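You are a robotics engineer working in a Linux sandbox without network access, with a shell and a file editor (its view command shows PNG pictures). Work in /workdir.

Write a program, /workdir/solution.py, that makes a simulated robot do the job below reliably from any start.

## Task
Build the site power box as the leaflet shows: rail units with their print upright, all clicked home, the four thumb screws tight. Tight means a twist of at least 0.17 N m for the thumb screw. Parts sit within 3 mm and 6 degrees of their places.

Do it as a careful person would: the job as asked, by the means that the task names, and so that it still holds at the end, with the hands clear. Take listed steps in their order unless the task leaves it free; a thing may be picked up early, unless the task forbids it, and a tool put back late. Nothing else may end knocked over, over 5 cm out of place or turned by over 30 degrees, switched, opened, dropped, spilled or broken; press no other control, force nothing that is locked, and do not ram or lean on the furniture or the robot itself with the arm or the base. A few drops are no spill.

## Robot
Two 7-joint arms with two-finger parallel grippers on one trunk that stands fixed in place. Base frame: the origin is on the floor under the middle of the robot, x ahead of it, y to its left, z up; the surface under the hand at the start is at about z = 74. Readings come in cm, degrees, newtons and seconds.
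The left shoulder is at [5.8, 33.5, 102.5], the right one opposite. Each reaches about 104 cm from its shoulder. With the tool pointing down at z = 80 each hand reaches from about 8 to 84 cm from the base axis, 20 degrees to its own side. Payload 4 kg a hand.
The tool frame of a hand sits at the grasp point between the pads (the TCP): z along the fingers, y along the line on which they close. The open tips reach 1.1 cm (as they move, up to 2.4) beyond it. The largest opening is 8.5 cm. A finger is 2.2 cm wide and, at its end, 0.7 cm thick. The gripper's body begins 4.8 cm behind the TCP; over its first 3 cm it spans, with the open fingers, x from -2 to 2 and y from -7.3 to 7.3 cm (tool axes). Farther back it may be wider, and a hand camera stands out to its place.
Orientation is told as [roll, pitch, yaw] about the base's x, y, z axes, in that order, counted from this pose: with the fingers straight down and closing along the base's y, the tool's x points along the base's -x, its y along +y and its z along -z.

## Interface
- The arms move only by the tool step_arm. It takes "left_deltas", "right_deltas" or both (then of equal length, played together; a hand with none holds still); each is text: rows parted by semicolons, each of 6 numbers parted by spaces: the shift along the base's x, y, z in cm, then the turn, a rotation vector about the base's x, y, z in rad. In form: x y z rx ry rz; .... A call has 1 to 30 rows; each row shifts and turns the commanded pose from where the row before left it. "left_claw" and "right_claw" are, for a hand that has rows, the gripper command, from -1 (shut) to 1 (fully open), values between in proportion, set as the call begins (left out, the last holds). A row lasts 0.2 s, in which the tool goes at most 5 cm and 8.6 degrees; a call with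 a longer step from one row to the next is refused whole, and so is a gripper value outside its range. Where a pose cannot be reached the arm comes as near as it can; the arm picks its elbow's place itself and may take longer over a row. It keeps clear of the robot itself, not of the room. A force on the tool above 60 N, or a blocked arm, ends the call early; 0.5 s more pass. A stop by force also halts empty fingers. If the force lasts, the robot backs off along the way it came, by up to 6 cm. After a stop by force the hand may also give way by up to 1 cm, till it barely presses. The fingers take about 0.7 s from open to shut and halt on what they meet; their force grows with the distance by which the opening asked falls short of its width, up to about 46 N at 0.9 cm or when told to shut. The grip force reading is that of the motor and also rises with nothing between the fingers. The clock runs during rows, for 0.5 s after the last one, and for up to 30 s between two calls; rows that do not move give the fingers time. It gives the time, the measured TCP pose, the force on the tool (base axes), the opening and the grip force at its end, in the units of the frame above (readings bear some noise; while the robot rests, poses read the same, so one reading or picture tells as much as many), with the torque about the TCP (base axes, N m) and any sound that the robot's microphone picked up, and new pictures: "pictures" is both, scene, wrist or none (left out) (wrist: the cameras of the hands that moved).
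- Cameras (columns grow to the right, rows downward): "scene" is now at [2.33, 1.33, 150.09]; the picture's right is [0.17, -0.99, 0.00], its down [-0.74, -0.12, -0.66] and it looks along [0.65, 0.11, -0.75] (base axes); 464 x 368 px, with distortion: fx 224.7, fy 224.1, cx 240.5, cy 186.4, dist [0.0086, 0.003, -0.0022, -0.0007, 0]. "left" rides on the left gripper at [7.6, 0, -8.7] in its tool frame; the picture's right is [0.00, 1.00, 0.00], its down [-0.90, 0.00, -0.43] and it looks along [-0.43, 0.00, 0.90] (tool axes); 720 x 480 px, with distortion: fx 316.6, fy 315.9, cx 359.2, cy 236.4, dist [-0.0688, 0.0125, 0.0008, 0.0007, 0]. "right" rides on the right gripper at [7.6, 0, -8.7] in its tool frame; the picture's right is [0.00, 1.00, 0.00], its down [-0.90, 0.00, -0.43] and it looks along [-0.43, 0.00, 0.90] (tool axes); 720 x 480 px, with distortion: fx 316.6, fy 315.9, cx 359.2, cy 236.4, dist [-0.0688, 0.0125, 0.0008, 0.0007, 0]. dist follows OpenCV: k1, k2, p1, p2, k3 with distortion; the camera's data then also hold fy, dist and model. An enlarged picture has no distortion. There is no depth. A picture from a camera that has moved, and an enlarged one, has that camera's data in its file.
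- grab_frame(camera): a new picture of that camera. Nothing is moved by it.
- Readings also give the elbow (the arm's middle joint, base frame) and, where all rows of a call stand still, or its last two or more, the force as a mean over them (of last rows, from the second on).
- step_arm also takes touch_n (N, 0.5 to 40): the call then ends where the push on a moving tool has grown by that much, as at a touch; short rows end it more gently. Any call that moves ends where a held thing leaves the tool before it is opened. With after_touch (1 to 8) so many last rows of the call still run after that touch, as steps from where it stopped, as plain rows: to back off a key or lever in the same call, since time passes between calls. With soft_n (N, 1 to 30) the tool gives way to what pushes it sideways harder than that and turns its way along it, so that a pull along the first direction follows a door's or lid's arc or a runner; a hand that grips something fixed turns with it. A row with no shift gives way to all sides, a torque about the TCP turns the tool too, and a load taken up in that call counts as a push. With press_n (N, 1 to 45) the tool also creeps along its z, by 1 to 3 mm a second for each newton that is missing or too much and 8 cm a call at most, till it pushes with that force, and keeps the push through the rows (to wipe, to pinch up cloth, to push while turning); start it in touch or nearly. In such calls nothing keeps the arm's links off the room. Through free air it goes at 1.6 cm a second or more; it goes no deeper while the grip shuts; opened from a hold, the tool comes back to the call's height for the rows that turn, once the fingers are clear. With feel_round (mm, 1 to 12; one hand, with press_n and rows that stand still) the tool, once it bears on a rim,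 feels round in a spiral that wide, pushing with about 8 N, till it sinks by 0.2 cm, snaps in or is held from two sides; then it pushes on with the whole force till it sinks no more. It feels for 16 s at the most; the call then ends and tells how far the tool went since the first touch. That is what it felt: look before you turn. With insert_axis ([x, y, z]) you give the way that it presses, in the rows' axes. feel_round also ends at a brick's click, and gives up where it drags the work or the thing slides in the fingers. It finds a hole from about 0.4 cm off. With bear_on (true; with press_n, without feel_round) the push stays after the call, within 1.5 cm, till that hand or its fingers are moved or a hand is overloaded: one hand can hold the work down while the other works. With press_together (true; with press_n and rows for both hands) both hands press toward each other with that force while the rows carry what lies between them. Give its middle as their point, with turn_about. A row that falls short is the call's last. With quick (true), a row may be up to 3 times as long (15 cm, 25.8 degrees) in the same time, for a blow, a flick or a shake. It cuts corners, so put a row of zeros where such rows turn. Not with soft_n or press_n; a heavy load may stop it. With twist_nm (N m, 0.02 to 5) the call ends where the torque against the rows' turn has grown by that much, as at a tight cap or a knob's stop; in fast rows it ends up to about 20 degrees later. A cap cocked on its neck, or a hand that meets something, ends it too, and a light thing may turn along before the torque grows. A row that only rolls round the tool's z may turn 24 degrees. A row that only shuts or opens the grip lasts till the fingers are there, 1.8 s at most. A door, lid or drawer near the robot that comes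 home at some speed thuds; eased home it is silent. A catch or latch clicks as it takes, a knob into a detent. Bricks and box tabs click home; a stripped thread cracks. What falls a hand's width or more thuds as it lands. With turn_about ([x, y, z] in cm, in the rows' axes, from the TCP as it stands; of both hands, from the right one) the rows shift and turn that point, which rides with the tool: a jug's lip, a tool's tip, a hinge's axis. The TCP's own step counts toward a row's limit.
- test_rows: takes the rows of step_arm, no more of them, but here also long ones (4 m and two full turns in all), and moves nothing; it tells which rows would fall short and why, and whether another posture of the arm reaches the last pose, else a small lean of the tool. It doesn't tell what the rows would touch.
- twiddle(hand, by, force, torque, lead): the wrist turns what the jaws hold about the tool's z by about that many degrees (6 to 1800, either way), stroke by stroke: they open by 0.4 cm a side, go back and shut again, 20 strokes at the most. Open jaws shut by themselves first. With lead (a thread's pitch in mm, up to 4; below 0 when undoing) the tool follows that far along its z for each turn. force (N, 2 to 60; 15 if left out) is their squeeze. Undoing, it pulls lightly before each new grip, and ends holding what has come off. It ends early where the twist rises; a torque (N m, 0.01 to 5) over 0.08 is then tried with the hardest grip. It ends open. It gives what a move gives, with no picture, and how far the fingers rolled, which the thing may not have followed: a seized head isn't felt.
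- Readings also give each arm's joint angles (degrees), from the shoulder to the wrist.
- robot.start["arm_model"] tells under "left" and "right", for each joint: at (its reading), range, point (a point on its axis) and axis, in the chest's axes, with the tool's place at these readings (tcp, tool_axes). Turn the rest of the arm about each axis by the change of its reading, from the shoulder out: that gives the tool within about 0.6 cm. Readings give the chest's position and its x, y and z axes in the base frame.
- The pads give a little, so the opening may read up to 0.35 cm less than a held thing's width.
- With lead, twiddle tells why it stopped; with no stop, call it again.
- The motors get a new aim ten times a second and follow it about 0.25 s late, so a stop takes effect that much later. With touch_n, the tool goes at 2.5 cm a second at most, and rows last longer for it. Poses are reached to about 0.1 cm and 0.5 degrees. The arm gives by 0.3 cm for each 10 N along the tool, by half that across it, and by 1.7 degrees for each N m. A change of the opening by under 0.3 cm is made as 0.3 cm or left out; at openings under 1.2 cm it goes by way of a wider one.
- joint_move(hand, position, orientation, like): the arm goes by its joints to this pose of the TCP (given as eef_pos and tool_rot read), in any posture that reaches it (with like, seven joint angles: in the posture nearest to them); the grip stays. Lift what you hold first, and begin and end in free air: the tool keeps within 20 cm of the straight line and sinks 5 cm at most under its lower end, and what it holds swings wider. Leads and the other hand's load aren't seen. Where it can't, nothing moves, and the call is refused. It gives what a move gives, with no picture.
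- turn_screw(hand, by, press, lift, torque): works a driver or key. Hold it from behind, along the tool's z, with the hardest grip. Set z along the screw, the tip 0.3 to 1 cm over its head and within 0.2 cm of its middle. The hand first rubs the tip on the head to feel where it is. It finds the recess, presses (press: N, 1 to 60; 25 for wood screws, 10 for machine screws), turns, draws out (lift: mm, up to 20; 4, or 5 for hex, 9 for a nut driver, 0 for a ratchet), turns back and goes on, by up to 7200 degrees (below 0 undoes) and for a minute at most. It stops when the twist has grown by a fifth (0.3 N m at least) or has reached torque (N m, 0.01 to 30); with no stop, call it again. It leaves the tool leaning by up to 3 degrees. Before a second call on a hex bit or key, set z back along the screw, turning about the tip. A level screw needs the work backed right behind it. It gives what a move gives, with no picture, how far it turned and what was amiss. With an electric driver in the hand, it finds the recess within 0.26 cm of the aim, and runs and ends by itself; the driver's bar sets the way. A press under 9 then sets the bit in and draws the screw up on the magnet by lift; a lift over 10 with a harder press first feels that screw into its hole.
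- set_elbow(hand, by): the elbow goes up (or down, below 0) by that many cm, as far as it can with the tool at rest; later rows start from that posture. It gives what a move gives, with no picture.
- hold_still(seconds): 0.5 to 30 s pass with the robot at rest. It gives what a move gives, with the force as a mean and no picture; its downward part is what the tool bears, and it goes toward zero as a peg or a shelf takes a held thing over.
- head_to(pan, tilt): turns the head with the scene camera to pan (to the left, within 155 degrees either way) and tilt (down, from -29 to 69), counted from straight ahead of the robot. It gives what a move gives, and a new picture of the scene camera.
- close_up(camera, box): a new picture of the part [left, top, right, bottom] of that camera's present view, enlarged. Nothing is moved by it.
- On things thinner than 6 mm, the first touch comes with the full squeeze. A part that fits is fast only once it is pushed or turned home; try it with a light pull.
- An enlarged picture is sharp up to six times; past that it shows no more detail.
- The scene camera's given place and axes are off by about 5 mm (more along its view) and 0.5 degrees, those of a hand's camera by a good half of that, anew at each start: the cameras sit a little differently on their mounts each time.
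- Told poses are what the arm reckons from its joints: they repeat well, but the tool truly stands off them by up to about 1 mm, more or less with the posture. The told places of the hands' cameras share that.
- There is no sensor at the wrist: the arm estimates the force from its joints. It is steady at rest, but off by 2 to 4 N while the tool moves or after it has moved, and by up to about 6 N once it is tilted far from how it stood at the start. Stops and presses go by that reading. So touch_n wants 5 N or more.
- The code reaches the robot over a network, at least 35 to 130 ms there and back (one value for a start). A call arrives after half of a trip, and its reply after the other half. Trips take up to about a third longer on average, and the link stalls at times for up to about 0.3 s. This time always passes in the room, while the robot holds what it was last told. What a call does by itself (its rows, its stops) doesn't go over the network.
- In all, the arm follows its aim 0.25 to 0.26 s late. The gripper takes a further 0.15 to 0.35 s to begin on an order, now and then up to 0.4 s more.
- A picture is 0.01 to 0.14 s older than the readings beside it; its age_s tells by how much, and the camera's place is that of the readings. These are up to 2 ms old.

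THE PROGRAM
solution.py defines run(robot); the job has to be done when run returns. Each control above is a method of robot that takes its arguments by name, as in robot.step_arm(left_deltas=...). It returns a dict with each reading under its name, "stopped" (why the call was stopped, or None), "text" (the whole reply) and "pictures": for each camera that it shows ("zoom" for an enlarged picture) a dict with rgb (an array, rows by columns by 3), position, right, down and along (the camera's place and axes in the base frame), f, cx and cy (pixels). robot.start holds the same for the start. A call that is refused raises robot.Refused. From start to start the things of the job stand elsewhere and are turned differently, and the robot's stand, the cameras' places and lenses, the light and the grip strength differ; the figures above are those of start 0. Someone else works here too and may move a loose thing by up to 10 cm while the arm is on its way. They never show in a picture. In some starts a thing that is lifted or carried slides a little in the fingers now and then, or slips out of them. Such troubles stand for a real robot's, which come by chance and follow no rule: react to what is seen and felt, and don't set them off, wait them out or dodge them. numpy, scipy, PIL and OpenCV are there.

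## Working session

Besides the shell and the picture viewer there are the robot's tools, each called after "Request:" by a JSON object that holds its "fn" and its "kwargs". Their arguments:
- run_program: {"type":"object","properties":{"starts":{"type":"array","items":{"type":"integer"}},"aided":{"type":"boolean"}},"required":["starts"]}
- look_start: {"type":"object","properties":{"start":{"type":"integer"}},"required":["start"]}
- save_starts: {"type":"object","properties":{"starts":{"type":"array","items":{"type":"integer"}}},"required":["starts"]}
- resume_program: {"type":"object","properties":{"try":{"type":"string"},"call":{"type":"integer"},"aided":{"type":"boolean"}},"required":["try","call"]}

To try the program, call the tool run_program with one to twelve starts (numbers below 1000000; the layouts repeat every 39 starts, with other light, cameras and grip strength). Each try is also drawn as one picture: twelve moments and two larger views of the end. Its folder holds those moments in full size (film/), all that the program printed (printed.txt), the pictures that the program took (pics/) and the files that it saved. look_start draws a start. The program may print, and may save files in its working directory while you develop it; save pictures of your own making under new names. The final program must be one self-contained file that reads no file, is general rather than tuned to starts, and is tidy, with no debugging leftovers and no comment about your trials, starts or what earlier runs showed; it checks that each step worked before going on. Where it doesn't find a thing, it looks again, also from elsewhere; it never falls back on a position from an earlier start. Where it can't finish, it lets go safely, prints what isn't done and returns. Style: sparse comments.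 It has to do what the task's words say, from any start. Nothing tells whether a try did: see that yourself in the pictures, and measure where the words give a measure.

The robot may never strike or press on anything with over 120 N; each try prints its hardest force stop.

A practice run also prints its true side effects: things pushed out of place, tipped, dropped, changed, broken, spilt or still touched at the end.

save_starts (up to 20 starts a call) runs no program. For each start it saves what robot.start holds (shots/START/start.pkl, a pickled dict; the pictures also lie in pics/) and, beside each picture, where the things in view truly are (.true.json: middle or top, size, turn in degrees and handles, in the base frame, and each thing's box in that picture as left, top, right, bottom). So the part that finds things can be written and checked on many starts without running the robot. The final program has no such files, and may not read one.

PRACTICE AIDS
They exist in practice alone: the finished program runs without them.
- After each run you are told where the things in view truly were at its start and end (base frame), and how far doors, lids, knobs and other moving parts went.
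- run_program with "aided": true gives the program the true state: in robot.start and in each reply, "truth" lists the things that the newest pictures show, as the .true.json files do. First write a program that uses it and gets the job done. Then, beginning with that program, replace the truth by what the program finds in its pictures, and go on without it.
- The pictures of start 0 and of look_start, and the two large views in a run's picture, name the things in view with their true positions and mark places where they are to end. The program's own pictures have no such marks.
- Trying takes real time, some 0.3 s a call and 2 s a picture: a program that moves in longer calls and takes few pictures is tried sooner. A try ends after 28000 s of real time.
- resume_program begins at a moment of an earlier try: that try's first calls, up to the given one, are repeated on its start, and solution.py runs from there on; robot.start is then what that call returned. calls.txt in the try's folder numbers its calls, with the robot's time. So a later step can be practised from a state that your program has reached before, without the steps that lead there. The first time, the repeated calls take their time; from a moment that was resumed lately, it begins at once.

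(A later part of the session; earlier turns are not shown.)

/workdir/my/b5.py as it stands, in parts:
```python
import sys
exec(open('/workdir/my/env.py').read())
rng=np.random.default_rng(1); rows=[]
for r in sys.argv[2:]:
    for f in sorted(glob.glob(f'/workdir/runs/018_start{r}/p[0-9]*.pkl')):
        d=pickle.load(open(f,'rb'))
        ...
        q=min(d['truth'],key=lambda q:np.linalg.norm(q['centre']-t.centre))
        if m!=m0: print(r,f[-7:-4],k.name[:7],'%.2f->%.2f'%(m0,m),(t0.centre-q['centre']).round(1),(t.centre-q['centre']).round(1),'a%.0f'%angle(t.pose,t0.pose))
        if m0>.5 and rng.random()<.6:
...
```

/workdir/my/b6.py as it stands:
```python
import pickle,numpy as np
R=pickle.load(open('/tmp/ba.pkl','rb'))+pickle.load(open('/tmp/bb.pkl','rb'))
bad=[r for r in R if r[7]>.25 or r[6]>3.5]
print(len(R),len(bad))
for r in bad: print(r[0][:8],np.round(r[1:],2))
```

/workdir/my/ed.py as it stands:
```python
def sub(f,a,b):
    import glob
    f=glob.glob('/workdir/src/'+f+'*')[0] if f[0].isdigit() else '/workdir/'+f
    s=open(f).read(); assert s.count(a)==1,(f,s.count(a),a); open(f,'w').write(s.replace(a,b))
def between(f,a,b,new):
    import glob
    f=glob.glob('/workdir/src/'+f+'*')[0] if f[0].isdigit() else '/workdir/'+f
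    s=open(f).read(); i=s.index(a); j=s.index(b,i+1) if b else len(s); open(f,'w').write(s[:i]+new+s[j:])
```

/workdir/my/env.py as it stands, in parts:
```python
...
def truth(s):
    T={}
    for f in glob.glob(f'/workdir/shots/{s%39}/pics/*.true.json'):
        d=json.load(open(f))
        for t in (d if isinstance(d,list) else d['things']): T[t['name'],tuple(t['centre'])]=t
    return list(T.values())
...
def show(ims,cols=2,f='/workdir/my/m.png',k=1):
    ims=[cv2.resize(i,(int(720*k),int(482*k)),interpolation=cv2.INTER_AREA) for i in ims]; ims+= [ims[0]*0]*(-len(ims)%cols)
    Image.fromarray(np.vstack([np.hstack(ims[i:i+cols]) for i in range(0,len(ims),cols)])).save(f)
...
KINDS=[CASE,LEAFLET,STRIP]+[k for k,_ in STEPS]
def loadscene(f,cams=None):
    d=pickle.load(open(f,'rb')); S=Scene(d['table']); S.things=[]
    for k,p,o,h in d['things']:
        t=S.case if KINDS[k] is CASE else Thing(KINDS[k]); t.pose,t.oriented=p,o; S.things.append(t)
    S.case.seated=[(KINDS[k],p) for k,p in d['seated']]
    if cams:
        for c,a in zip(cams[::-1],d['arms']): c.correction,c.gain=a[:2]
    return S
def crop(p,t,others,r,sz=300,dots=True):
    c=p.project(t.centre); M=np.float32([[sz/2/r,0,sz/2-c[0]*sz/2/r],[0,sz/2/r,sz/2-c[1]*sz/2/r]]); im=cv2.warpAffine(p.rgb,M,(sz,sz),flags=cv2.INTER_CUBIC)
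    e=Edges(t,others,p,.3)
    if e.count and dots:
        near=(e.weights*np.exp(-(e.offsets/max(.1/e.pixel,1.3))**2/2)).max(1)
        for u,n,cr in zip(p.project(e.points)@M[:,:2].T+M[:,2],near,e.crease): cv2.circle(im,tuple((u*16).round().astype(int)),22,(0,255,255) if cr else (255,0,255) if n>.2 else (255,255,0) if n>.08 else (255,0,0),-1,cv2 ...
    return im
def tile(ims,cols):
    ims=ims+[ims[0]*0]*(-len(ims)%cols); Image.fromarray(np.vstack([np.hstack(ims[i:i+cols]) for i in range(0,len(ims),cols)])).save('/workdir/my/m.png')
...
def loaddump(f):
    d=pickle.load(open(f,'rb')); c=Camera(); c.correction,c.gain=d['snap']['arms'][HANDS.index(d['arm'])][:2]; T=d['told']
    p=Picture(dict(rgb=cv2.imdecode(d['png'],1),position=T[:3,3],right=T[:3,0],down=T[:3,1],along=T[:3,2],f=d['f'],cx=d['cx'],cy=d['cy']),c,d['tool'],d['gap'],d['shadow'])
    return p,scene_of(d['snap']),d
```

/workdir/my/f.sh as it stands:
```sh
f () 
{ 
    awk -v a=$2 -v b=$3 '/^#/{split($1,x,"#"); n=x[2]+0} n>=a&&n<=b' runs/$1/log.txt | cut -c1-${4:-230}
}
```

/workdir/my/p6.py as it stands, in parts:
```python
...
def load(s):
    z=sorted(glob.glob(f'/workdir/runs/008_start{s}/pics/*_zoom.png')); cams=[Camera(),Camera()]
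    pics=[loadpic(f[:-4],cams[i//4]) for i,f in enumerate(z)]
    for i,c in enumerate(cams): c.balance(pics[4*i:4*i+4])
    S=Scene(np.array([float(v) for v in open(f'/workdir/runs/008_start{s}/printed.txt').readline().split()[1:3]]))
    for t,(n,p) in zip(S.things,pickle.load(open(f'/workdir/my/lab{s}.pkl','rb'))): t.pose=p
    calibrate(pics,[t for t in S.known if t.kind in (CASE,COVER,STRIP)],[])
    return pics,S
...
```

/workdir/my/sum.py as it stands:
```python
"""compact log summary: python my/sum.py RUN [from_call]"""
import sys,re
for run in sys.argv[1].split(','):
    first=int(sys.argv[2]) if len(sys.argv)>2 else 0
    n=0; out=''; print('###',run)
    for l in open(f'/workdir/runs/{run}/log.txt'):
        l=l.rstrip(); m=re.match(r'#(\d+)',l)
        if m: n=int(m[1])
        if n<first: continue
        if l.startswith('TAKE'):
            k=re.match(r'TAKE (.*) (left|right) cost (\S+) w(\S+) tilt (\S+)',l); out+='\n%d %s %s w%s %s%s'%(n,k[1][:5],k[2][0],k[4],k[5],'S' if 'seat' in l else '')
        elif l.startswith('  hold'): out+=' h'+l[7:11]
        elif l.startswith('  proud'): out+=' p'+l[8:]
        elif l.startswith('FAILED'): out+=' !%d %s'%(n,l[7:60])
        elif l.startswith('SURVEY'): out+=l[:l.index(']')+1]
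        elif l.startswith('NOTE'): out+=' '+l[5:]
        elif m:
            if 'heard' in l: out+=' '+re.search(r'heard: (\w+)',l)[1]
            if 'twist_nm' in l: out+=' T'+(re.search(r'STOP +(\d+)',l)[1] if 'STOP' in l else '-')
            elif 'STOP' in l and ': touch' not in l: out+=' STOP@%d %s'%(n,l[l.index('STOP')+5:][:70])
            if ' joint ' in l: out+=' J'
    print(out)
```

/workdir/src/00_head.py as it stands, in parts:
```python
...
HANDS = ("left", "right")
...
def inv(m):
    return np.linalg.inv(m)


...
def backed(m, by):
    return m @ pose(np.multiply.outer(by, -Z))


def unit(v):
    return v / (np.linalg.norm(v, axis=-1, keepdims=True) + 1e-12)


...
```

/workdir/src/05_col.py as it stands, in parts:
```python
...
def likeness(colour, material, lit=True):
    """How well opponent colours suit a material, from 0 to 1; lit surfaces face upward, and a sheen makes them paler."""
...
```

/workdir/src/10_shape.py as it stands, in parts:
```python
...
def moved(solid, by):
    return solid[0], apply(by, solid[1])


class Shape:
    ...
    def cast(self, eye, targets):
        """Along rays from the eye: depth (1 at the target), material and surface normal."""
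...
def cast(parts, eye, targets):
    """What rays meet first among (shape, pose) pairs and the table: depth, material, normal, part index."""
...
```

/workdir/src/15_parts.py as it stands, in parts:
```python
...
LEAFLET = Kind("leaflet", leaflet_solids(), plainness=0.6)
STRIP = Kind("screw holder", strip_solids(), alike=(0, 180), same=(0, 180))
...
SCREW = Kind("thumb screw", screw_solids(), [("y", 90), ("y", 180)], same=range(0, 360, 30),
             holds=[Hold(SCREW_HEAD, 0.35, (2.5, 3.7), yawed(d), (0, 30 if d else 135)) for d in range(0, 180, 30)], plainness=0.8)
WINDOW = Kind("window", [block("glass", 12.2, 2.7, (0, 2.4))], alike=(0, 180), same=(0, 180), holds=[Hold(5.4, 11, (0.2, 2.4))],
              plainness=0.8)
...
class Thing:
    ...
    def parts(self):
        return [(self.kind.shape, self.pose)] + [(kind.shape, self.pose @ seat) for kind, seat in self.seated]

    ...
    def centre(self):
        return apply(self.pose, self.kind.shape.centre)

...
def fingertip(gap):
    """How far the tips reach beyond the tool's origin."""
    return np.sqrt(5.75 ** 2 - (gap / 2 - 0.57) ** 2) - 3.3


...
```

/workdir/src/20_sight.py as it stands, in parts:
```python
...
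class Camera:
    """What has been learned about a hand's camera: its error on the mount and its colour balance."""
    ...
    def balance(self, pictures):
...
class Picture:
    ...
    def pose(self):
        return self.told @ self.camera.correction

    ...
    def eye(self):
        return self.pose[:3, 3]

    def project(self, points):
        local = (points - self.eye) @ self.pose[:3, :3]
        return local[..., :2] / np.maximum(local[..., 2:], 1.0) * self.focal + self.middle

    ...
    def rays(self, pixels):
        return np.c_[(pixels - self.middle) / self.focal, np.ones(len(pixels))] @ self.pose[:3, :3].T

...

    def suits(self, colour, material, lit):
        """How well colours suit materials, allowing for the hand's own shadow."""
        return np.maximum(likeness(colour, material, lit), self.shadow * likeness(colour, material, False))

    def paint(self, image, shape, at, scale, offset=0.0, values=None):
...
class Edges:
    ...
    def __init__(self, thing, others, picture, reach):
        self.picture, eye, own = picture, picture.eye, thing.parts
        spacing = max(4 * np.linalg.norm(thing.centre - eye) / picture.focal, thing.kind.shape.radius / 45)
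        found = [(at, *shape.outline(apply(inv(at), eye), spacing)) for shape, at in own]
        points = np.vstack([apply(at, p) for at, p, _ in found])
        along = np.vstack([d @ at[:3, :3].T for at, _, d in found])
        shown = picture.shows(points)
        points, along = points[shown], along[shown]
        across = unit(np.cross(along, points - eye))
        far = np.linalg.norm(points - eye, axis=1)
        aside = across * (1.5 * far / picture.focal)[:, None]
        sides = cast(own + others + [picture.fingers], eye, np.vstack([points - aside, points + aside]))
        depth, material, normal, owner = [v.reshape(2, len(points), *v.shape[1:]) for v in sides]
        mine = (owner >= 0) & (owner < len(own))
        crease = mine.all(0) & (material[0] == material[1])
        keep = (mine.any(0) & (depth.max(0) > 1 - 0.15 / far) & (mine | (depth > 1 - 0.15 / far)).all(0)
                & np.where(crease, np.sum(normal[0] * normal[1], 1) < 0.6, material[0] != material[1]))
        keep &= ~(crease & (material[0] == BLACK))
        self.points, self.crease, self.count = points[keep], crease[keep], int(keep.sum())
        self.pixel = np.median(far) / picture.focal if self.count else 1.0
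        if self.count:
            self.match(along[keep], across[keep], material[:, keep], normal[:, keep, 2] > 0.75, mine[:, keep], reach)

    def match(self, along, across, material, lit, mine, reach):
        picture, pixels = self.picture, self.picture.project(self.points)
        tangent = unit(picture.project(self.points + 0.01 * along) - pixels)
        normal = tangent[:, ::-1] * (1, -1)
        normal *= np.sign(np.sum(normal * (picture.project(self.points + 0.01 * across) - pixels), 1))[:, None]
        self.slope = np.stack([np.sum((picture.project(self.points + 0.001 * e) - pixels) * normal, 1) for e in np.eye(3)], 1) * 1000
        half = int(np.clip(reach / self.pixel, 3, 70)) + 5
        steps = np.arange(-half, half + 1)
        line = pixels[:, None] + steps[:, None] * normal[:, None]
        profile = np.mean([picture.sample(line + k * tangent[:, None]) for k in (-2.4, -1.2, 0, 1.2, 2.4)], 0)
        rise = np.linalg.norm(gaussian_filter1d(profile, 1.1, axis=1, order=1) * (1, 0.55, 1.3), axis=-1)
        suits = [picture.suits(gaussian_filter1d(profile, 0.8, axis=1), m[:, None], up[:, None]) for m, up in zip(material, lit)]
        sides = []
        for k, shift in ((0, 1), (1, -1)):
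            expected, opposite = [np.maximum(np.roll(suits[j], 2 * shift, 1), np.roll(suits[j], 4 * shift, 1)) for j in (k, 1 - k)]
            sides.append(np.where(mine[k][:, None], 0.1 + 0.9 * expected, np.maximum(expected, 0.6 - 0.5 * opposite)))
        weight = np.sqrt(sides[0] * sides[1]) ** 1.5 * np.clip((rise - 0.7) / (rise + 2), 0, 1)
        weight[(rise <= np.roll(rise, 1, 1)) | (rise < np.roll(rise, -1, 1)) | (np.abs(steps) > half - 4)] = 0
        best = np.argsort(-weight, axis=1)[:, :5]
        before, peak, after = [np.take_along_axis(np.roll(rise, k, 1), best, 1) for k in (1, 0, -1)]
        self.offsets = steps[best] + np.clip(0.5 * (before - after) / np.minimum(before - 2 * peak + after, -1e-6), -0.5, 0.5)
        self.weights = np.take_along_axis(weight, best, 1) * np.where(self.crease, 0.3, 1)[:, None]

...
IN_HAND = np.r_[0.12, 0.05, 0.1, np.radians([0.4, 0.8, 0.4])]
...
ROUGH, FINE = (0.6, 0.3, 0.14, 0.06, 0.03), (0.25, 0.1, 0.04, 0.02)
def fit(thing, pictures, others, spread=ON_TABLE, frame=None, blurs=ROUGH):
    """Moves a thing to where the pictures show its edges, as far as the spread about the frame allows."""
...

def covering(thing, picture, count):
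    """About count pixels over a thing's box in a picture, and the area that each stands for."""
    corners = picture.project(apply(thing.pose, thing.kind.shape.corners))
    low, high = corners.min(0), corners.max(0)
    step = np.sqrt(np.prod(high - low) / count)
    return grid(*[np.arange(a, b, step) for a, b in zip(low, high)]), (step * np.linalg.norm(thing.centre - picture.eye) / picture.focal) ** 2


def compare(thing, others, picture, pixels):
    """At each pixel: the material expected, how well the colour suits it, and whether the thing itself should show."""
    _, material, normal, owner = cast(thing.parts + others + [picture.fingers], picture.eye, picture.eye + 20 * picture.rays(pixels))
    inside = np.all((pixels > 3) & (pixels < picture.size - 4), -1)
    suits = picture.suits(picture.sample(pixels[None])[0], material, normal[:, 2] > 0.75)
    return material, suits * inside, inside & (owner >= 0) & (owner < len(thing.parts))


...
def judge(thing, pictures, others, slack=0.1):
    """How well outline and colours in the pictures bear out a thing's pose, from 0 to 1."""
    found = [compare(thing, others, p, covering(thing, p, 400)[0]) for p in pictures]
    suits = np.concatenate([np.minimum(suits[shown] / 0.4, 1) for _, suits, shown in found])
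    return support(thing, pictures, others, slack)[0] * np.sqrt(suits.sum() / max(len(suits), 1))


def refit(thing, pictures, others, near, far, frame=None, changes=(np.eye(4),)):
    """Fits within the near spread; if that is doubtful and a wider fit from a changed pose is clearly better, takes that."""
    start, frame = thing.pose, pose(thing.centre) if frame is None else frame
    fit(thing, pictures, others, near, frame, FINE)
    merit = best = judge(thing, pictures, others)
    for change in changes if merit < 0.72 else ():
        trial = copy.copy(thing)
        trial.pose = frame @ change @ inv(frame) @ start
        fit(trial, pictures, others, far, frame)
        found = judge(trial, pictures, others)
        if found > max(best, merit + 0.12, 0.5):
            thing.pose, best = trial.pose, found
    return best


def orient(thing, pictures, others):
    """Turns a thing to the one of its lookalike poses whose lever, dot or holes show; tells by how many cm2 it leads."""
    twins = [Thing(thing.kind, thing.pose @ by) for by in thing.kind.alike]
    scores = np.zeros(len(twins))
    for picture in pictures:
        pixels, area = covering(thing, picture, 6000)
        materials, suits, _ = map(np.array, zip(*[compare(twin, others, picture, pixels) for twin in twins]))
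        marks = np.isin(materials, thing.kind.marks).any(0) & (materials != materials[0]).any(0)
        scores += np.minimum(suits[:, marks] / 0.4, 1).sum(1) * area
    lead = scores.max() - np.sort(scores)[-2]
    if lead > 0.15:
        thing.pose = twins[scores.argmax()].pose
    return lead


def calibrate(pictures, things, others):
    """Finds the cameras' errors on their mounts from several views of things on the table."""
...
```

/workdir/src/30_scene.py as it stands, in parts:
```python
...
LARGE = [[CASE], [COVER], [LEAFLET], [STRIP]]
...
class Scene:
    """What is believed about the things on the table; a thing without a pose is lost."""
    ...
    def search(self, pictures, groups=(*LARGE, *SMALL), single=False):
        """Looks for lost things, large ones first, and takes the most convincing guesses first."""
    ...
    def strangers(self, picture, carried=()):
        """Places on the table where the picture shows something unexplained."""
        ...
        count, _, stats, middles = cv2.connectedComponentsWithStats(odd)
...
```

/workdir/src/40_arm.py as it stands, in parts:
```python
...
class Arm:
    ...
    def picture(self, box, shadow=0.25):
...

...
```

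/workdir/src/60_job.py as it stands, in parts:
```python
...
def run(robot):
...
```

View /workdir/my/m.png

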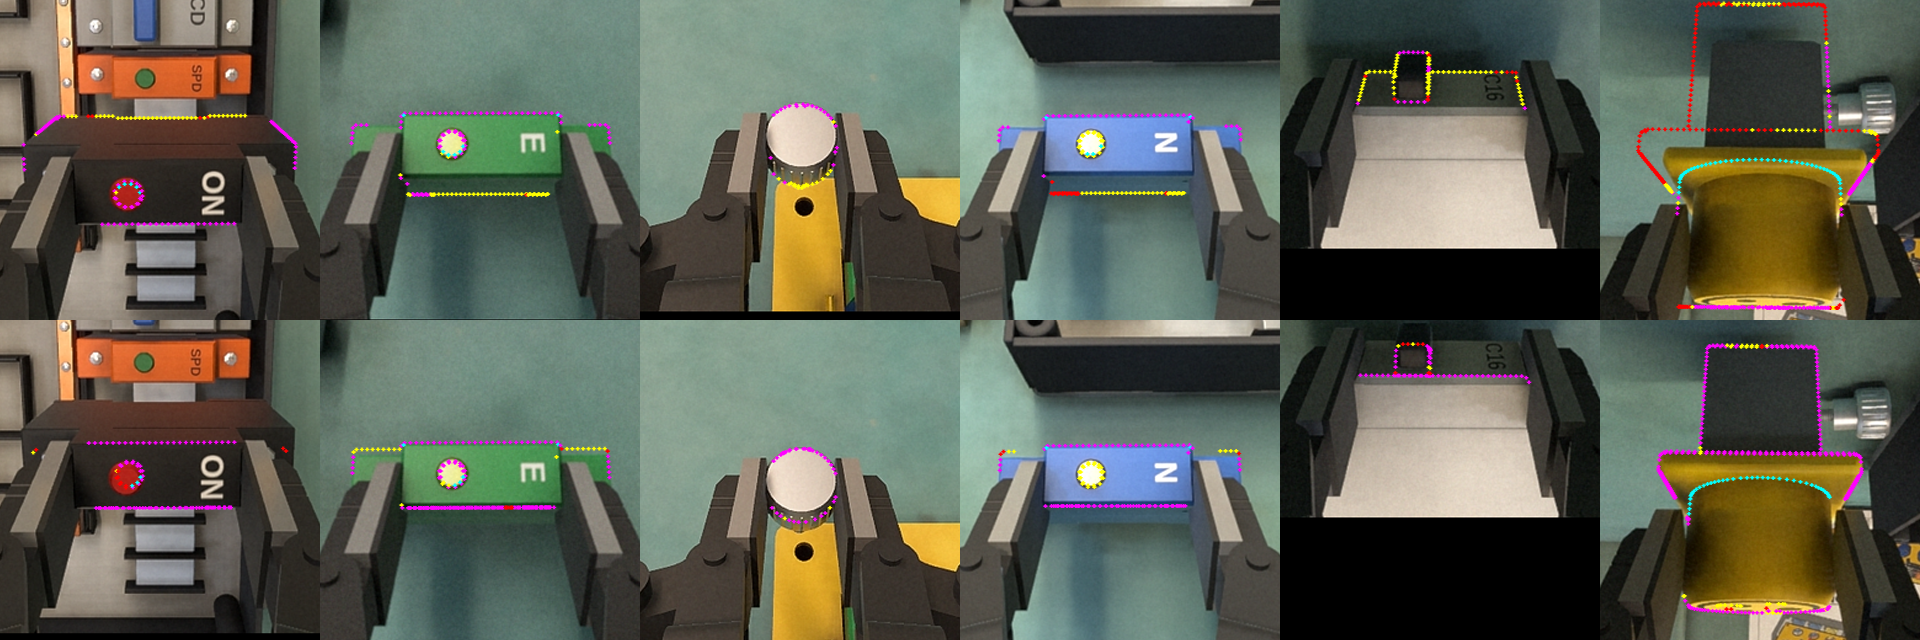

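```bash
cd /workdir/my; python - <<'E'
from ed import *
sub('20','''    def suits(self, colour, material, lit):
        """How well colours suit materials, allowing for the hand's own shadow."""
        return np.maximum(likeness(colour, material, lit), self.shadow * likeness(colour, material, False))
''','''    def suits(self, colour, material, normal, ray):
        """How well colours suit surfaces, allowing for the hand's shadow; glancing or downward faces may mirror anything."""
        mirroring = np.clip(np.maximum(0.45 - np.abs(np.sum(normal * unit(ray), -1)), -0.2 - normal[..., 2]) / 0.2, 0, 1) * (material > 0)
        plain = np.maximum(likeness(colour, material, normal[..., 2] > 0.75), self.shadow * likeness(colour, material, False))
        return np.maximum(plain, 0.3 * mirroring)
''')
sub('20','material[:, keep], normal[:, keep, 2] > 0.75, mine[:, keep], reach)','material[:, keep], normal[:, keep], mine[:, keep], reach)')
sub('20','def match(self, along, across, material, lit, mine, reach):','def match(self, along, across, material, facing, mine, reach):')
sub('20','''        suits = [picture.suits(gaussian_filter1d(profile, 0.8, axis=1), m[:, None], up[:, None]) for m, up in zip(material, lit)]
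''','''        colours, rays = gaussian_filter1d(profile, 0.8, axis=1), (self.points - picture.eye)[:, None]
        suits = [picture.suits(colours, m[:, None], n[:, None], rays) for m, n in zip(material, facing)]
''')
sub('20','''    _, material, normal, owner = cast(thing.parts + others + [picture.fingers], picture.eye, picture.eye + 20 * picture.rays(pixels))
''','''    rays = picture.rays(pixels)
    _, material, normal, owner = cast(thing.parts + others + [picture.fingers], picture.eye, picture.eye + 20 * rays)
''')
sub('20','material, normal[:, 2] > 0.75)','material, normal, rays)')
sub('20','changes if merit < 0.72 else ()','changes if merit < 0.55 else ()')
sub('20','max(best, merit + 0.12, 0.5)','max(best, merit + 0.2, 0.5)')
E
cd ..; export OMP_NUM_THREADS=1 OPENBLAS_NUM_THREADS=1; sed -i 's/if m!=m0:/if m!=m0 or m0<.6:/' my/b5.py; time (python my/b5.py /tmp/ba.pkl 40 44 47 52 & python my/b5.py /tmp/bb.pkl 48 50 55 53; wait); python my/b6.py
```

```text
47 569 circuit 0.43->0.89 [ 0.1 -0.1  0.1] [ 0.1 -0.2  1.9] a39
47 710 yellow  0.43->0.91 [-2.  -0.1  0.1] [-0.1 -0.  -0. ] a3
52 044 cable g 0.59->0.59 [ 0.  -0.1 -0. ] [ 0.  -0.1 -0. ] a0
48 058 cable g 0.57->0.57 [-0.   0.1  0. ] [-0.   0.1  0. ] a0
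48 807 window 0.12->0.12 [4.3 0.1 5.5] [4.3 0.1 5.5] a0
50 410 blue ou 0.30->0.60 [ 0.2 -0.   1.9] [-0. -0. -0.] a16
50 415 blue ou 0.47->0.47 [ 0.1 -0.1  1.1] [ 0.1 -0.1  1.1] a0
50 420 blue ou 0.46->0.46 [ 0.  -0.1  1. ] [ 0.  -0.1  1. ] a0
50 425 blue ou 0.48->0.48 [ 0.1 -0.2  1. ] [ 0.1 -0.2  1. ] a0
106 36
earth le [-2.85  0.75  0.91  0.65  0.73  3.52  0.14]
circuit  [-4.61  0.78  0.93  0.7   0.71  5.31  0.02]
circuit  [7.07 0.59 0.95 0.9  0.17 5.42 0.15]
cable gl [17.76  0.88  0.65  0.67  0.06  4.37  0.08]
busbar [-1.13e+01  1.00e-02  7.20e-01  7.50e-01  2.40e-01  9.92e+00  4.30e-01]
earth le [-14.24   0.81   0.77   0.85   0.09   4.21   0.34]
circuit  [3.91 0.38 0.92 0.67 0.12 2.87 0.28]
neutral  [-24.71   0.42   0.69   0.79   0.41   7.42   0.78]
thumb sc [1.04 0.73 0.92 0.64 0.72 1.07 0.43]
thumb sc [-3.56  0.31  0.87  0.99  0.22  4.5   0.34]
surge ar [-17.55   0.96   0.93   0.65   0.52  17.     0.27]
surge ar [-10.24   0.12   0.85   0.76   0.5   10.01   1.02]
circuit  [5.7  0.69 0.95 0.62 0.45 4.69 0.55]
circuit  [-9.55  0.4   0.99  0.65  0.32  9.87  0.9 ]
circuit  [-5.93  0.5   0.94  0.86  0.29  6.61  0.68]
blue out [13.04  0.03  0.94  0.67  0.27 11.83  0.96]
blue out [-6.41  0.13  0.94  0.81  0.33  3.52  0.54]
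thumb sc [14.14  0.08  0.9   0.78  0.25 13.89  0.13]
cable gl [ 5.41  0.95  0.57  0.6   0.32 18.55  0.31]
surge ar [-0.18  0.96  0.99  0.57  0.81  2.35  0.38]
supply l [-11.16   0.16   0.86   0.87   0.06   8.44   0.45]
circuit  [-4.61  0.78  0.99  0.72  0.56  5.3   0.32]
circuit  [7.07 0.59 0.81 0.77 0.17 7.1  0.27]
yellow o [17.76  0.88  0.92  0.69  1.76 17.48  2.62]
yellow o [-1.130e+01  1.000e-02  9.400e-01  6.800e-01  3.200e-01  1.247e+01
  1.150e+00]
thumb sc [-0.89  0.89  0.96  0.84  0.81  0.65  0.69]
thumb sc [4.48 0.67 0.94 0.81 0.63 4.43 0.51]
supply l [4.41 0.81 0.96 0.71 0.83 3.39 0.66]
earth bl [ 0.92  0.97  0.84  0.9   1.98 41.44  1.75]
blue out [-10.24   0.12   0.95   0.74   0.25   9.42   0.87]
busbar [-5.38  0.23  0.76  0.78  0.07  4.05  0.16]
earth le [-9.55  0.4   0.99  0.68  0.61  8.49  0.32]
supply l [-14.54   0.91   0.97   0.6    1.13  14.03   1.73]
thumb sc [-17.8    0.28   0.95   0.87   0.56  17.58   0.68]
thumb sc [-22.7    0.17   0.93   0.81   0.53  22.68   1.18]
thumb sc [0.44 0.96 0.86 0.72 0.81 0.67 0.4 ]
real	0m37.599s
user	1m7.790s
sys	0m0.711s
```

```bash
cd /workdir/my; python - <<'E'
from ed import *
between('20','def refit(','def orient(','''def refit(thing, pictures, others, near, far, frame=None, changes=(np.eye(4),)):
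    """Fits within the near spread; if that is doubtful and a wider fit from a changed pose is clearly better, takes that."""
    def explained(candidate):
        return sum(np.minimum(compare(candidate, others, p, around)[1], 0.4).mean() for p, around in zip(pictures, pixels)) / 0.4

    start, frame = thing.pose, pose(thing.centre) if frame is None else frame
    fit(thing, pictures, others, near, frame, FINE)
    merit = judge(thing, pictures, others)
    if merit < 0.82:
        pixels = [covering(thing, p, 1500, 0.2)[0] for p in pictures]
        best = merit + 3 * explained(thing) + 0.15
        for change in changes:
            trial = copy.copy(thing)
            trial.pose = frame @ change @ inv(frame) @ start
            fit(trial, pictures, others, far, frame)
            found = judge(trial, pictures, others)
            if found > max(merit, 0.5) and (score := found + 3 * explained(trial)) > best:
                thing.pose, best, merit = trial.pose, score, found
    return merit


''')
sub('20','''def covering(thing, picture, count):''','''def covering(thing, picture, count, border=0.0):''')
sub('20','''    low, high = corners.min(0), corners.max(0)
    step = np.sqrt''','''    low, high = corners.min(0) - border * np.ptp(corners, axis=0), corners.max(0) + border * np.ptp(corners, axis=0)
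    step = np.sqrt''')
E
cd ..; export OMP_NUM_THREADS=1 OPENBLAS_NUM_THREADS=1; time (python my/b5.py /tmp/ba.pkl 40 44 47 52 & python my/b5.py /tmp/bb.pkl 48 50 55 53; wait); python my/b6.py
```

```text
47 569 circuit 0.43->0.89 [ 0.1 -0.1  0.1] [ 0.1 -0.2  1.9] a39
47 710 yellow  0.43->0.91 [-2.  -0.1  0.1] [-0.1 -0.  -0. ] a3
47 865 thumb s 0.71->0.86 [ 3.9 -2.8  6.9] [ 3.2 -2.8  7.5] a29
52 044 cable g 0.59->0.59 [ 0.  -0.1 -0. ] [ 0.  -0.1 -0. ] a0
48 058 cable g 0.57->0.57 [-0.   0.1  0. ] [-0.   0.1  0. ] a0
48 807 window 0.12->0.12 [4.3 0.1 5.5] [4.3 0.1 5.5] a0
50 410 blue ou 0.30->0.60 [ 0.2 -0.   1.9] [-0. -0. -0.] a16
50 415 blue ou 0.47->0.60 [ 0.1 -0.1  1.1] [ 0.1 -0.1  0.5] a9
50 420 blue ou 0.46->0.58 [ 0.  -0.1  1. ] [ 0.1 -0.1  0.8] a15
50 425 blue ou 0.48->0.56 [ 0.1 -0.2  1. ] [-0.1  0.  -0.1] a4
106 21
cable gl [5.41 0.95 0.63 0.63 0.07 4.37 0.07]
circuit  [7.07 0.59 0.95 0.9  0.17 5.42 0.15]
cable gl [17.76  0.88  0.65  0.67  0.06  4.37  0.08]
busbar [-1.13e+01  1.00e-02  7.20e-01  7.50e-01  2.40e-01  9.92e+00  4.30e-01]
earth le [-14.24   0.81   0.77   0.85   0.09   4.21   0.34]
neutral  [-24.71   0.42   0.69   0.79   0.41   7.42   0.78]
thumb sc [-3.56  0.31  0.87  0.99  0.22  4.5   0.34]
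surge ar [-17.55   0.96   0.93   0.91   0.09   4.47   0.06]
surge ar [-10.24   0.12   0.85   0.91   0.38   7.     0.73]
circuit  [-5.93  0.5   0.94  0.86  0.29  6.61  0.68]
thumb sc [14.14  0.08  0.9   0.78  0.25 13.89  0.13]
cable gl [ 5.41  0.95  0.57  0.6   0.32 18.55  0.31]
supply l [-11.16   0.16   0.86   0.87   0.06   8.44   0.45]
circuit  [7.07 0.59 0.81 0.77 0.17 7.1  0.27]
thumb sc [-0.89  0.89  0.96  0.84  0.81  0.65  0.69]
thumb sc [4.48 0.67 0.94 0.96 0.15 6.52 0.28]
earth bl [ 0.92  0.97  0.84  0.9   1.98 41.44  1.75]
busbar [-5.38  0.23  0.76  0.78  0.07  4.05  0.16]
supply l [-14.54   0.91   0.97   0.99   0.38   5.35   0.07]
thumb sc [-17.8    0.28   0.95   0.87   0.56  17.58   0.68]
thumb sc [-22.7    0.17   0.93   0.95   0.11   4.59   0.19]
real	1m5.240s
user	2m0.230s
sys	0m0.654s
```

```bash
cd /workdir
python my/sum.py 018_start44,018_start47,018_start48,018_start55 440 | grep -a "thumb\|###" | cut -c1-420
```

```text
### 018_start44
458 thumb r w2.2 30/60S J h0.79 p0.13 p0.13
473 thumb l w2.2 30/60S J h0.66 p0.70 p0.38 p0.38 thud
490 thumb l w2.2 15/15 h0.80
502 thumb l w2.2 45/45S h0.74 p0.18 p0.18 !513 no way to take the thumb screw !513 no way to take the thumb screw !513 no way to take the thumb screw !513 no way to take the thumb screw !513 no way to take the thumb screw !513 no way to take the thumb screw !513 no way to take the thumb screw !513 no way to take the thumb screw !513 no way to take the thumb screw !513 no way to take the thumb screw !513 no way to tak
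### 018_start47
588 circu l w4.5 0/0S STOP@594  5 : the held thing left the tool; the commanded pose is now the measu !594 the left arm was interrupted: stopped in row 5 (left  lost@594 circu 0.73 lost@596 thumb 0.16 search@596 thumb:0.71[54 -3 75] circu:0.80[56 -9 75]
806 thumb l w2.2 30/60S J h0.78 p0.14 p0.14
822 thumb r w2.2 0/0 h0.70
834 thumb r w2.2 45/45S h0.90 p0.61 p0.58 p0.55 p0.93 p0.84 p0.69 p0.54 h0.68 p0.37 p0.37
870 thumb r w2.2 15/15 h0.80 lost@883 case 0.39 search@885 case:- search@887 case:- search@889 case:- search@891 case:- search@893 case:- search@895 case:- search@897 case:- search@899 case:- search@901 case:- search@903 case:- search@906 case:- search@908 case:- J search@912 case:- search@914 case:- search@916 case:- search@918 case:- search@920 case:- search@922 case:- search@924 case:- !923 the case is not to be s
### 018_start48
452 thumb l w2.2 30/60S !458 joint_move was refused: it found no way there; nothin h0.82
465 thumb l w2.2 30/60S h0.72 p0.08 p0.08
478 thumb r w2.2 15/15 h0.91
490 thumb r w2.2 45/45S h0.94 p-0.03 p-0.03
504 thumb l w2.2 30/60S h0.72 p0.70 p0.28 p0.28
519 thumb l w2.2 30/60S h0.61 p-0.02 p-0.02 stroke left 9 0.0 T2 stroke right 19 15.0 T2 stroke right 9 0.0 T- T- T6 stroke left 9 0.0 T2
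### 018_start55
474 thumb l w2.2 30/60S h0.80 p0.07 p0.07
487 thumb r w2.2 30/60S h0.68 p-0.14 p-0.14
500 thumb r w2.2 0/0 h0.72
513 thumb l w2.2 30/60S h0.73 p0.16 p0.16 !524 no way to take the thumb screw !524 no way to take the thumb screw !524 no way to take the thumb screw !524 no way to take the thumb screw !524 no way to take the thumb screw !524 no way to take the thumb screw !524 no way to take the thumb screw !524 no way to take the thumb screw !524 no way to take the thumb screw !524 no way to take the thumb screw !524 no way to tak
```

```bash
cd /workdir; . my/f.sh; f 018_start44 477 492 200; cat > my/b3.py <<'E'
exec(open('/workdir/my/env.py').read())
a,b=[],[]
import re
for r,lo in (('44',458),('47',806),('48',452),('55',474)):
  for f in sorted(glob.glob(f'runs/018_start{r}/p[0-9]*.pkl')):
    if int(f[-7:-4])<lo: continue
    p,S,d=loaddump(f)
    if not d['held'] or KINDS[d['held']] is not SCREW or d['tool'][2,3]<82: continue
    k=SCREW; o=S.parts(); pads=backed(d['tool'],1-fingertip(d['gap']))
    t0=Thing(k,d['tool']@d['hold']); fit(t0,[p],o,IN_HAND,pads,FINE)
    im=crop(p,t0,o,110,300); cv2.putText(im,r+'/'+f[-7:-4],(5,20),0,.7,(255,255,255),2); a.append(im)
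tile(a,6)
E
python my/b3.py
```

```text
#477 967s step_ Ldeltas=1 Lclaw=-1.0 | [40.9   0.99 76.86] t30 F[ 1. -1.  1.] g2.15  
#478 968s step_ Ldeltas=2 | [40.88  1.02 78.43] t30 F[ 1. -0. -1.] g2.15  
#479 970s step_ Ldeltas=7 | [ 42.02   4.96 100.99] t30 F[ 1.  0. -0.] g2.15  
#480 978s joint position=[42.0, 5.0, 101.0] orientation=[-0.0, 60.0, 89.67] like=[1.9, 23.3, 0.0, 118.3, -71.4, 66.0, 137.3] | [ 42.02   5.07 101.  ] t60 F[-1. -1.  2.] g2.15  
#481 981s step_ Ldeltas=9 | [72.93 -1.48 86.69] t60 F[-1.  0.  1.] g2.15  
  look v482 odd [] 
  hold 0.66 [0.02 0.03 0.07] [-0.   0.1 -0. ] 
#483 982s step_ Ldeltas=1 | [73.01 -1.49 86.75] t60 F[-0. -0.  1.] g2.15  
#484 984s step_ Ldeltas=3 touch_n=10 | [73.02 -1.48 83.9 ] t60 F[0. 1. 3.] g2.15 STOP  3 : touch 
#485 985s step_ Ldeltas=2 touch_n=10 | [73.01 -1.47 83.83] t60 F[-0. -0.  2.] g2.15 STOP  2 : touch 
  proud 0.70
#486 986s step_ Ldeltas=2 | [73.11 -1.51 84.47] t60 F[-0.  1.  1.] g2.15  
#487 988s step_ Ldeltas=2 touch_n=10 | [73.16 -1.42 83.51] t60 F[-1.  1.  2.] g2.15 STOP  2 : touch 
  proud 0.38
  proud 0.38
#488 989s step_ Ldeltas=1 Lclaw=-0.23 | [73.16 -1.42 83.51] t60 F[-1. -0.  2.] g3.31  heard: thud
#489 990s step_ Ldeltas=2 | [73.15 -1.45 85.94] t60 F[0. 0. 1.] g3.31  
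== thumb screw at call 489 cpu 148 real 1142
#490 994s step_ Ldeltas=9 Lclaw=1.0 | [65.22 29.6  84.75] t15 F[0. 0. 1.] g8.50  
  look v491 odd [] case 0.83 d0.00o e[-0.  -0.1  0. ]; thumb  0.92 d0.03o 
TAKE thumb screw left cost 5.0 w2.2 tilt 15/15 [64.86 31.28 75.1 ] t90 h-77 -> [64.34 30.13 75.1 ] t90 h100
#492 997s step_ Ldeltas=2 Lclaw=-0.23 | [65.45 28.72 83.78] t15 F[ 2. -0.  2.] g3.31  
```

View /workdir/my/m.png

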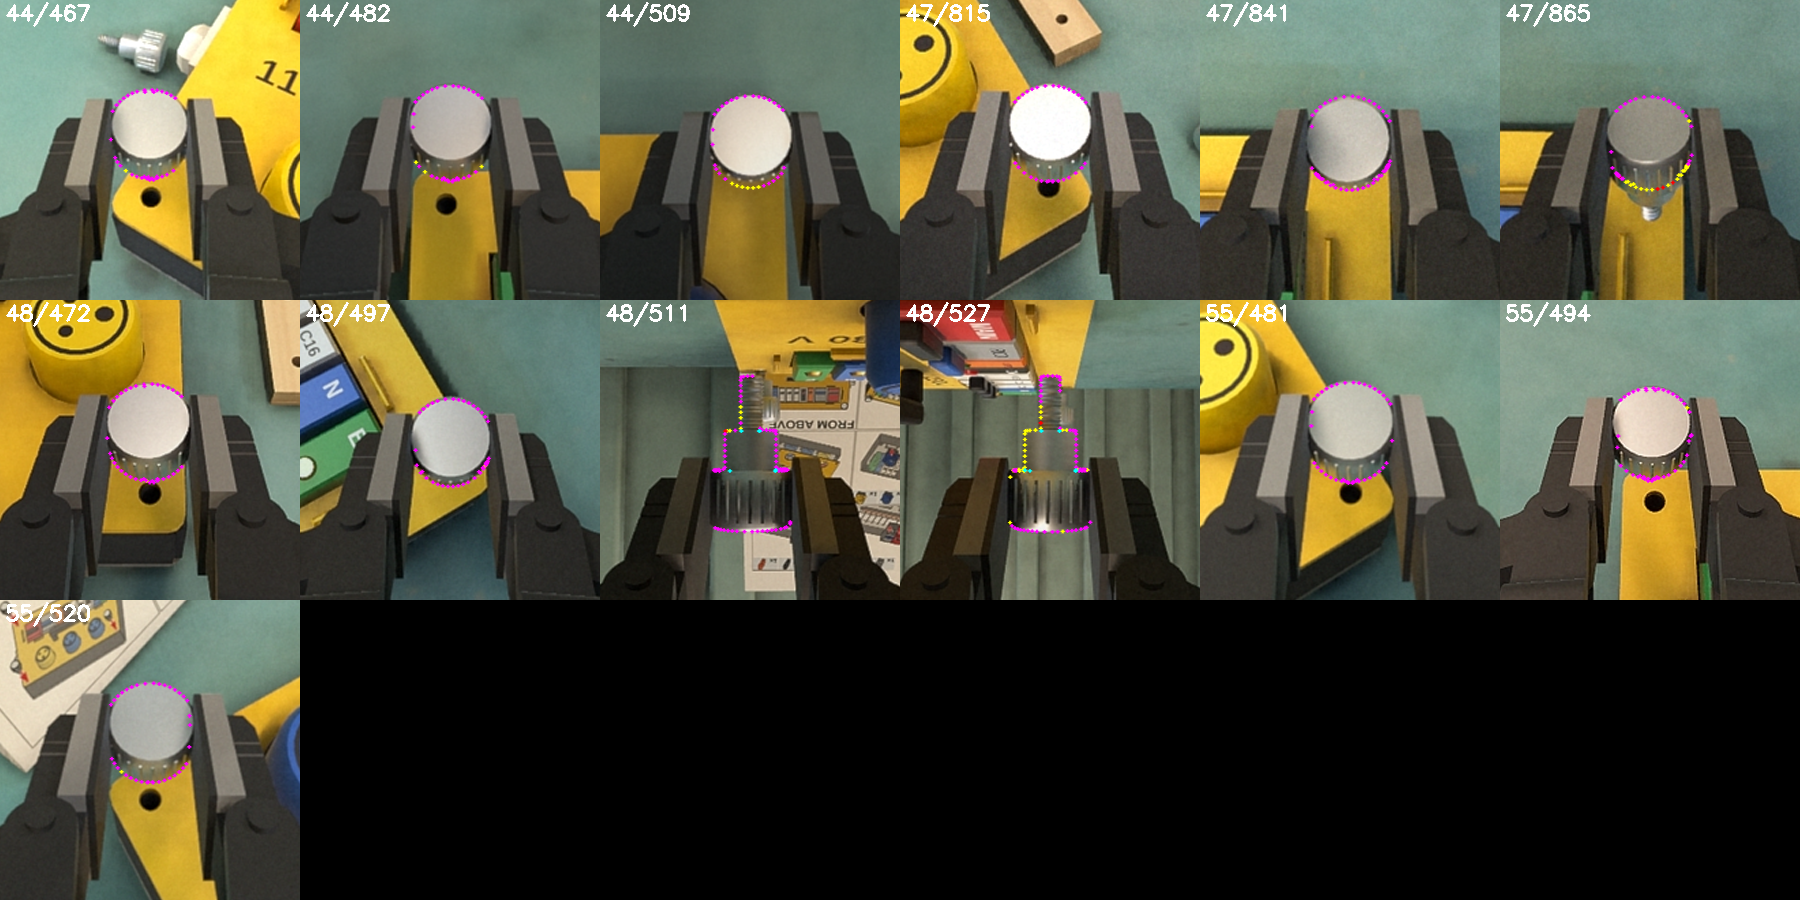

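```bash
cd /workdir; grep -a SURVEY runs/018_start55/log.txt | cut -c1-900; cat > my/b3.py <<'E'
exec(open('/workdir/my/env.py').read())
S=loadscene(sorted(glob.glob('runs/018_start55/s[0-9]*.pkl'))[0]); print(S.table)
d=pickle.load(open(sorted(glob.glob('runs/018_start55/s[0-9]*.pkl'))[0],'rb'))
ims=[]
for f in sorted(glob.glob('runs/018_start55/p0[0-2]*.pkl'))[:12]:
    p,_,e=loaddump(f); p.camera.correction,p.camera.gain=d['arms'][HANDS.index(e['arm'])][:2]
    im=p.rgb.copy()
    for t in S.known:
        if t.kind is SCREW: cv2.circle(im,tuple(int(v) for v in p.project(t.centre)),28,(255,0,255),2)
    ims.append(im)
show(ims,4,k=.66)
E
python my/b3.py
```

```text
SURVEY lost [] case 0.98o [59 23 77]; leafle 0.76o [87 17 87]; screw  0.63o [41 13 75]; cable  0.93o [34 26 76]; busbar 0.62o [35 11 75]; main s 0.60o [ 64 -19  76]; earth  0.84o [57  1 76]; surge  0.77o [ 52 -24  75]; supply 0.83 [ 43 -21  75]; circui 0.76o [ 52 -37  75]; circui 0.70o [49 -5 75]; circui 0.86o [ 50 -10  77]; neutra 0.94o [ 34 -10  75]; earth  0.98o [68 -6 75]; yellow 0.71o [39 -2 77]; blue o 0.84 [ 77 -23  77]; blue o 0.75 [ 36 -28  77]; cover 0.92o [62 58 76]; thumb  0.86o [ 54 -16  75]; thumb  0.67o [ 45 -14  75]; thumb  0.57o [33 -6 75]; thumb  0.63o [99  0 75]; window 0.85o [38 58 75]
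[63.5 14.5]
```

View /workdir/my/m.png

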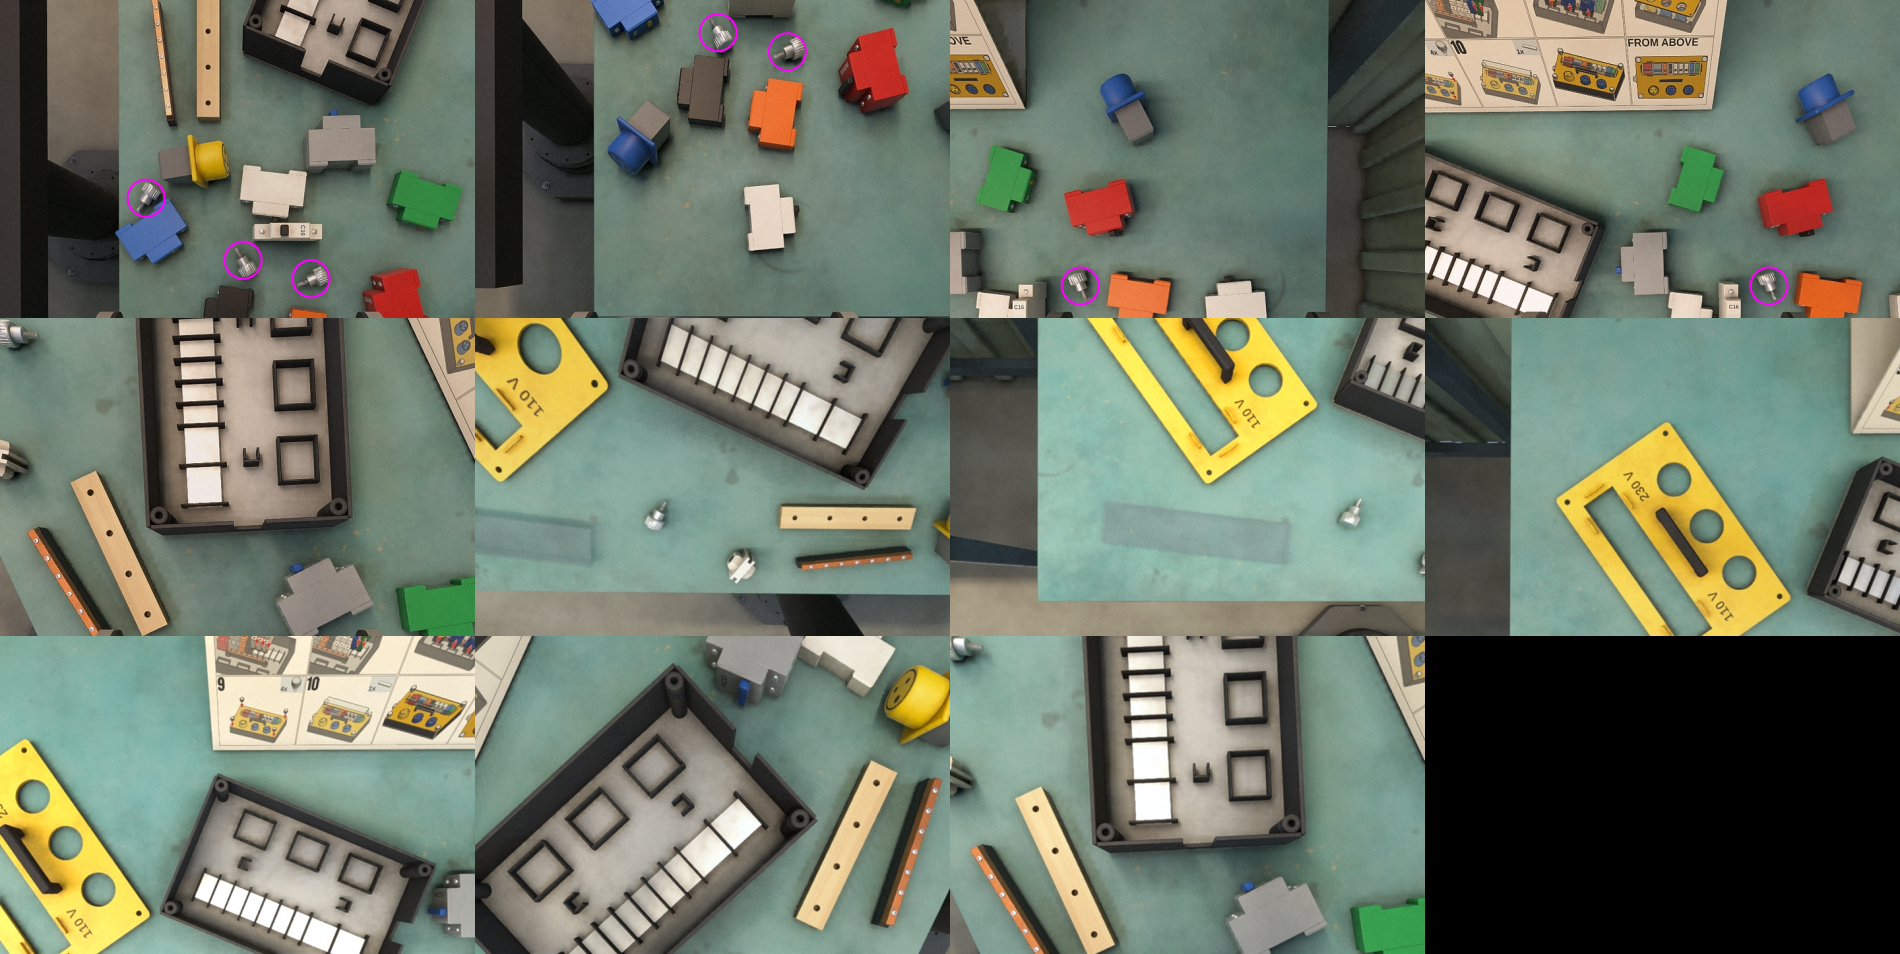

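```bash
cd /workdir; cat > my/p2.py <<'E'
import sys
exec(open('/workdir/my/env.py').read())
def pictures(run):
    cams={h:Camera() for h in HANDS}; pics=[]
    for f in sorted(glob.glob(f'/workdir/runs/{run}/p0[0-3]*.pkl')):
        p,S,d=loaddump(f)
        if S.known: break
        p.camera=cams[d['arm']]; pics.append(p); table=S.table
    for c in cams.values(): c.balance([p for p in pics if p.camera is c])
    return pics,table
def survey(run):
    pics,table=pictures(run); s=int(run.split('start')[1])
    t0=time.time(); S=Scene(table); S.search(pics,LARGE,True); t1=time.time()
    calibrate(pics,[t for t in S.known if t.kind is not LEAFLET],[]); S.search(pics); tr=truth(s); out=[]
    for t in S.known:
        d=min(tr,key=lambda q:np.linalg.norm(q['centre']-t.centre)); e=np.linalg.norm(d['centre']-t.centre)
        intr=t.kind not in(LEAFLET,STRIP,WINDOW,SCREW)
        if intr and (e>.45 or abs(t.pose[2,2]-np.cos(np.radians(d['tilt'])))>.15): out.append('%s %.2f BAD %.1f'%(t.kind.name[:7],t.merit,e))
        elif t.kind is SCREW: out.append('%.2f%s'%(t.merit,t.centre.round().astype(int)[:2]))
        elif t.merit<.68: out.append('%s %.2f'%(t.kind.name[:7],t.merit))
    print(s,len(pics),'t %.0f %.0f'%(t1-t0,time.time()-t1),'LOST',[t.kind.name for t in S.lost],'|',', '.join(out),'odd',[o.round().astype(int)[:2].tolist() for p in pics for o in S.strangers(p)],flush=True)
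    return pics,S
if __name__=='__main__':
    for s in sys.argv[1:]: survey(s if 'start' in s else '018_start'+s)
E
export OMP_NUM_THREADS=1 OPENBLAS_NUM_THREADS=1; (python my/p2.py 55 40 44 47 > /tmp/a.txt 2>&1 & python my/p2.py 48 50 52 53 > /tmp/b.txt 2>&1; wait); cat /tmp/a.txt /tmp/b.txt
```

```text
55 11 t 7 37 LOST ['leaflet', 'cable gland', 'busbar', 'circuit breaker', 'thumb screw', 'thumb screw'] | earth l 0.67, 0.48[33 26], 0.45[ 48 -11] odd [[35, 11], [33, -5], [52, -10], [84, -3], [53, -9], [85, 11], [55, -16], [52, -10], [79, 16], [35, 13], [35, 11], [85, 32], [85, 17], [78, 13], [35, 11], [79, 16], [35, 13]]
40 11 t 6 27 LOST [] | 0.86[72  7], 0.86[ 39 -22], 0.85[71 29], 0.77[37  1] odd []
44 11 t 8 43 LOST ['supply lamp', 'circuit breaker'] | 0.90[43  1], 0.88[65 29], 0.84[79  5], 0.82[ 48 -20] odd [[68, -9], [63, -8], [68, -8], [67, -6], [72, -31], [67, -8], [65, -7], [67, -10], [64, -9], [62, -9], [65, -9]]
47 11 t 11 43 LOST ['thumb screw'] | leaflet 0.34, 0.84[59 36], 0.82[32  4], 0.79[55 -3] odd []
48 11 t 7 36 LOST ['circuit breaker', 'thumb screw', 'thumb screw'] | leaflet 0.43, 0.84[ 74 -10], 0.81[40  1] odd [[49, 1], [49, -3], [48, -1], [48, -1], [48, -2], [47, -2]]
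50 12 t 7 34 LOST ['cable gland', 'thumb screw'] | 0.82[73 -1], 0.79[49 -5], 0.74[ 39 -20] odd []
52 11 t 13 49 LOST ['leaflet', 'busbar', 'circuit breaker', 'thumb screw'] | 0.82[75 22], 0.80[74 11], 0.73[ 49 -20] odd [[42, 11], [56, -20], [56, -20], [85, -7], [57, -19], [89, 6], [57, -21], [83, 11], [42, 16], [42, 16], [89, 27], [89, 13], [85, 5], [82, 9], [42, 13], [82, 9], [42, 17]]
53 12 t 12 49 LOST ['thumb screw'] | 0.88[62 -2], 0.76[36 16], 0.74[ 33 -18], window 0.66 odd []
```

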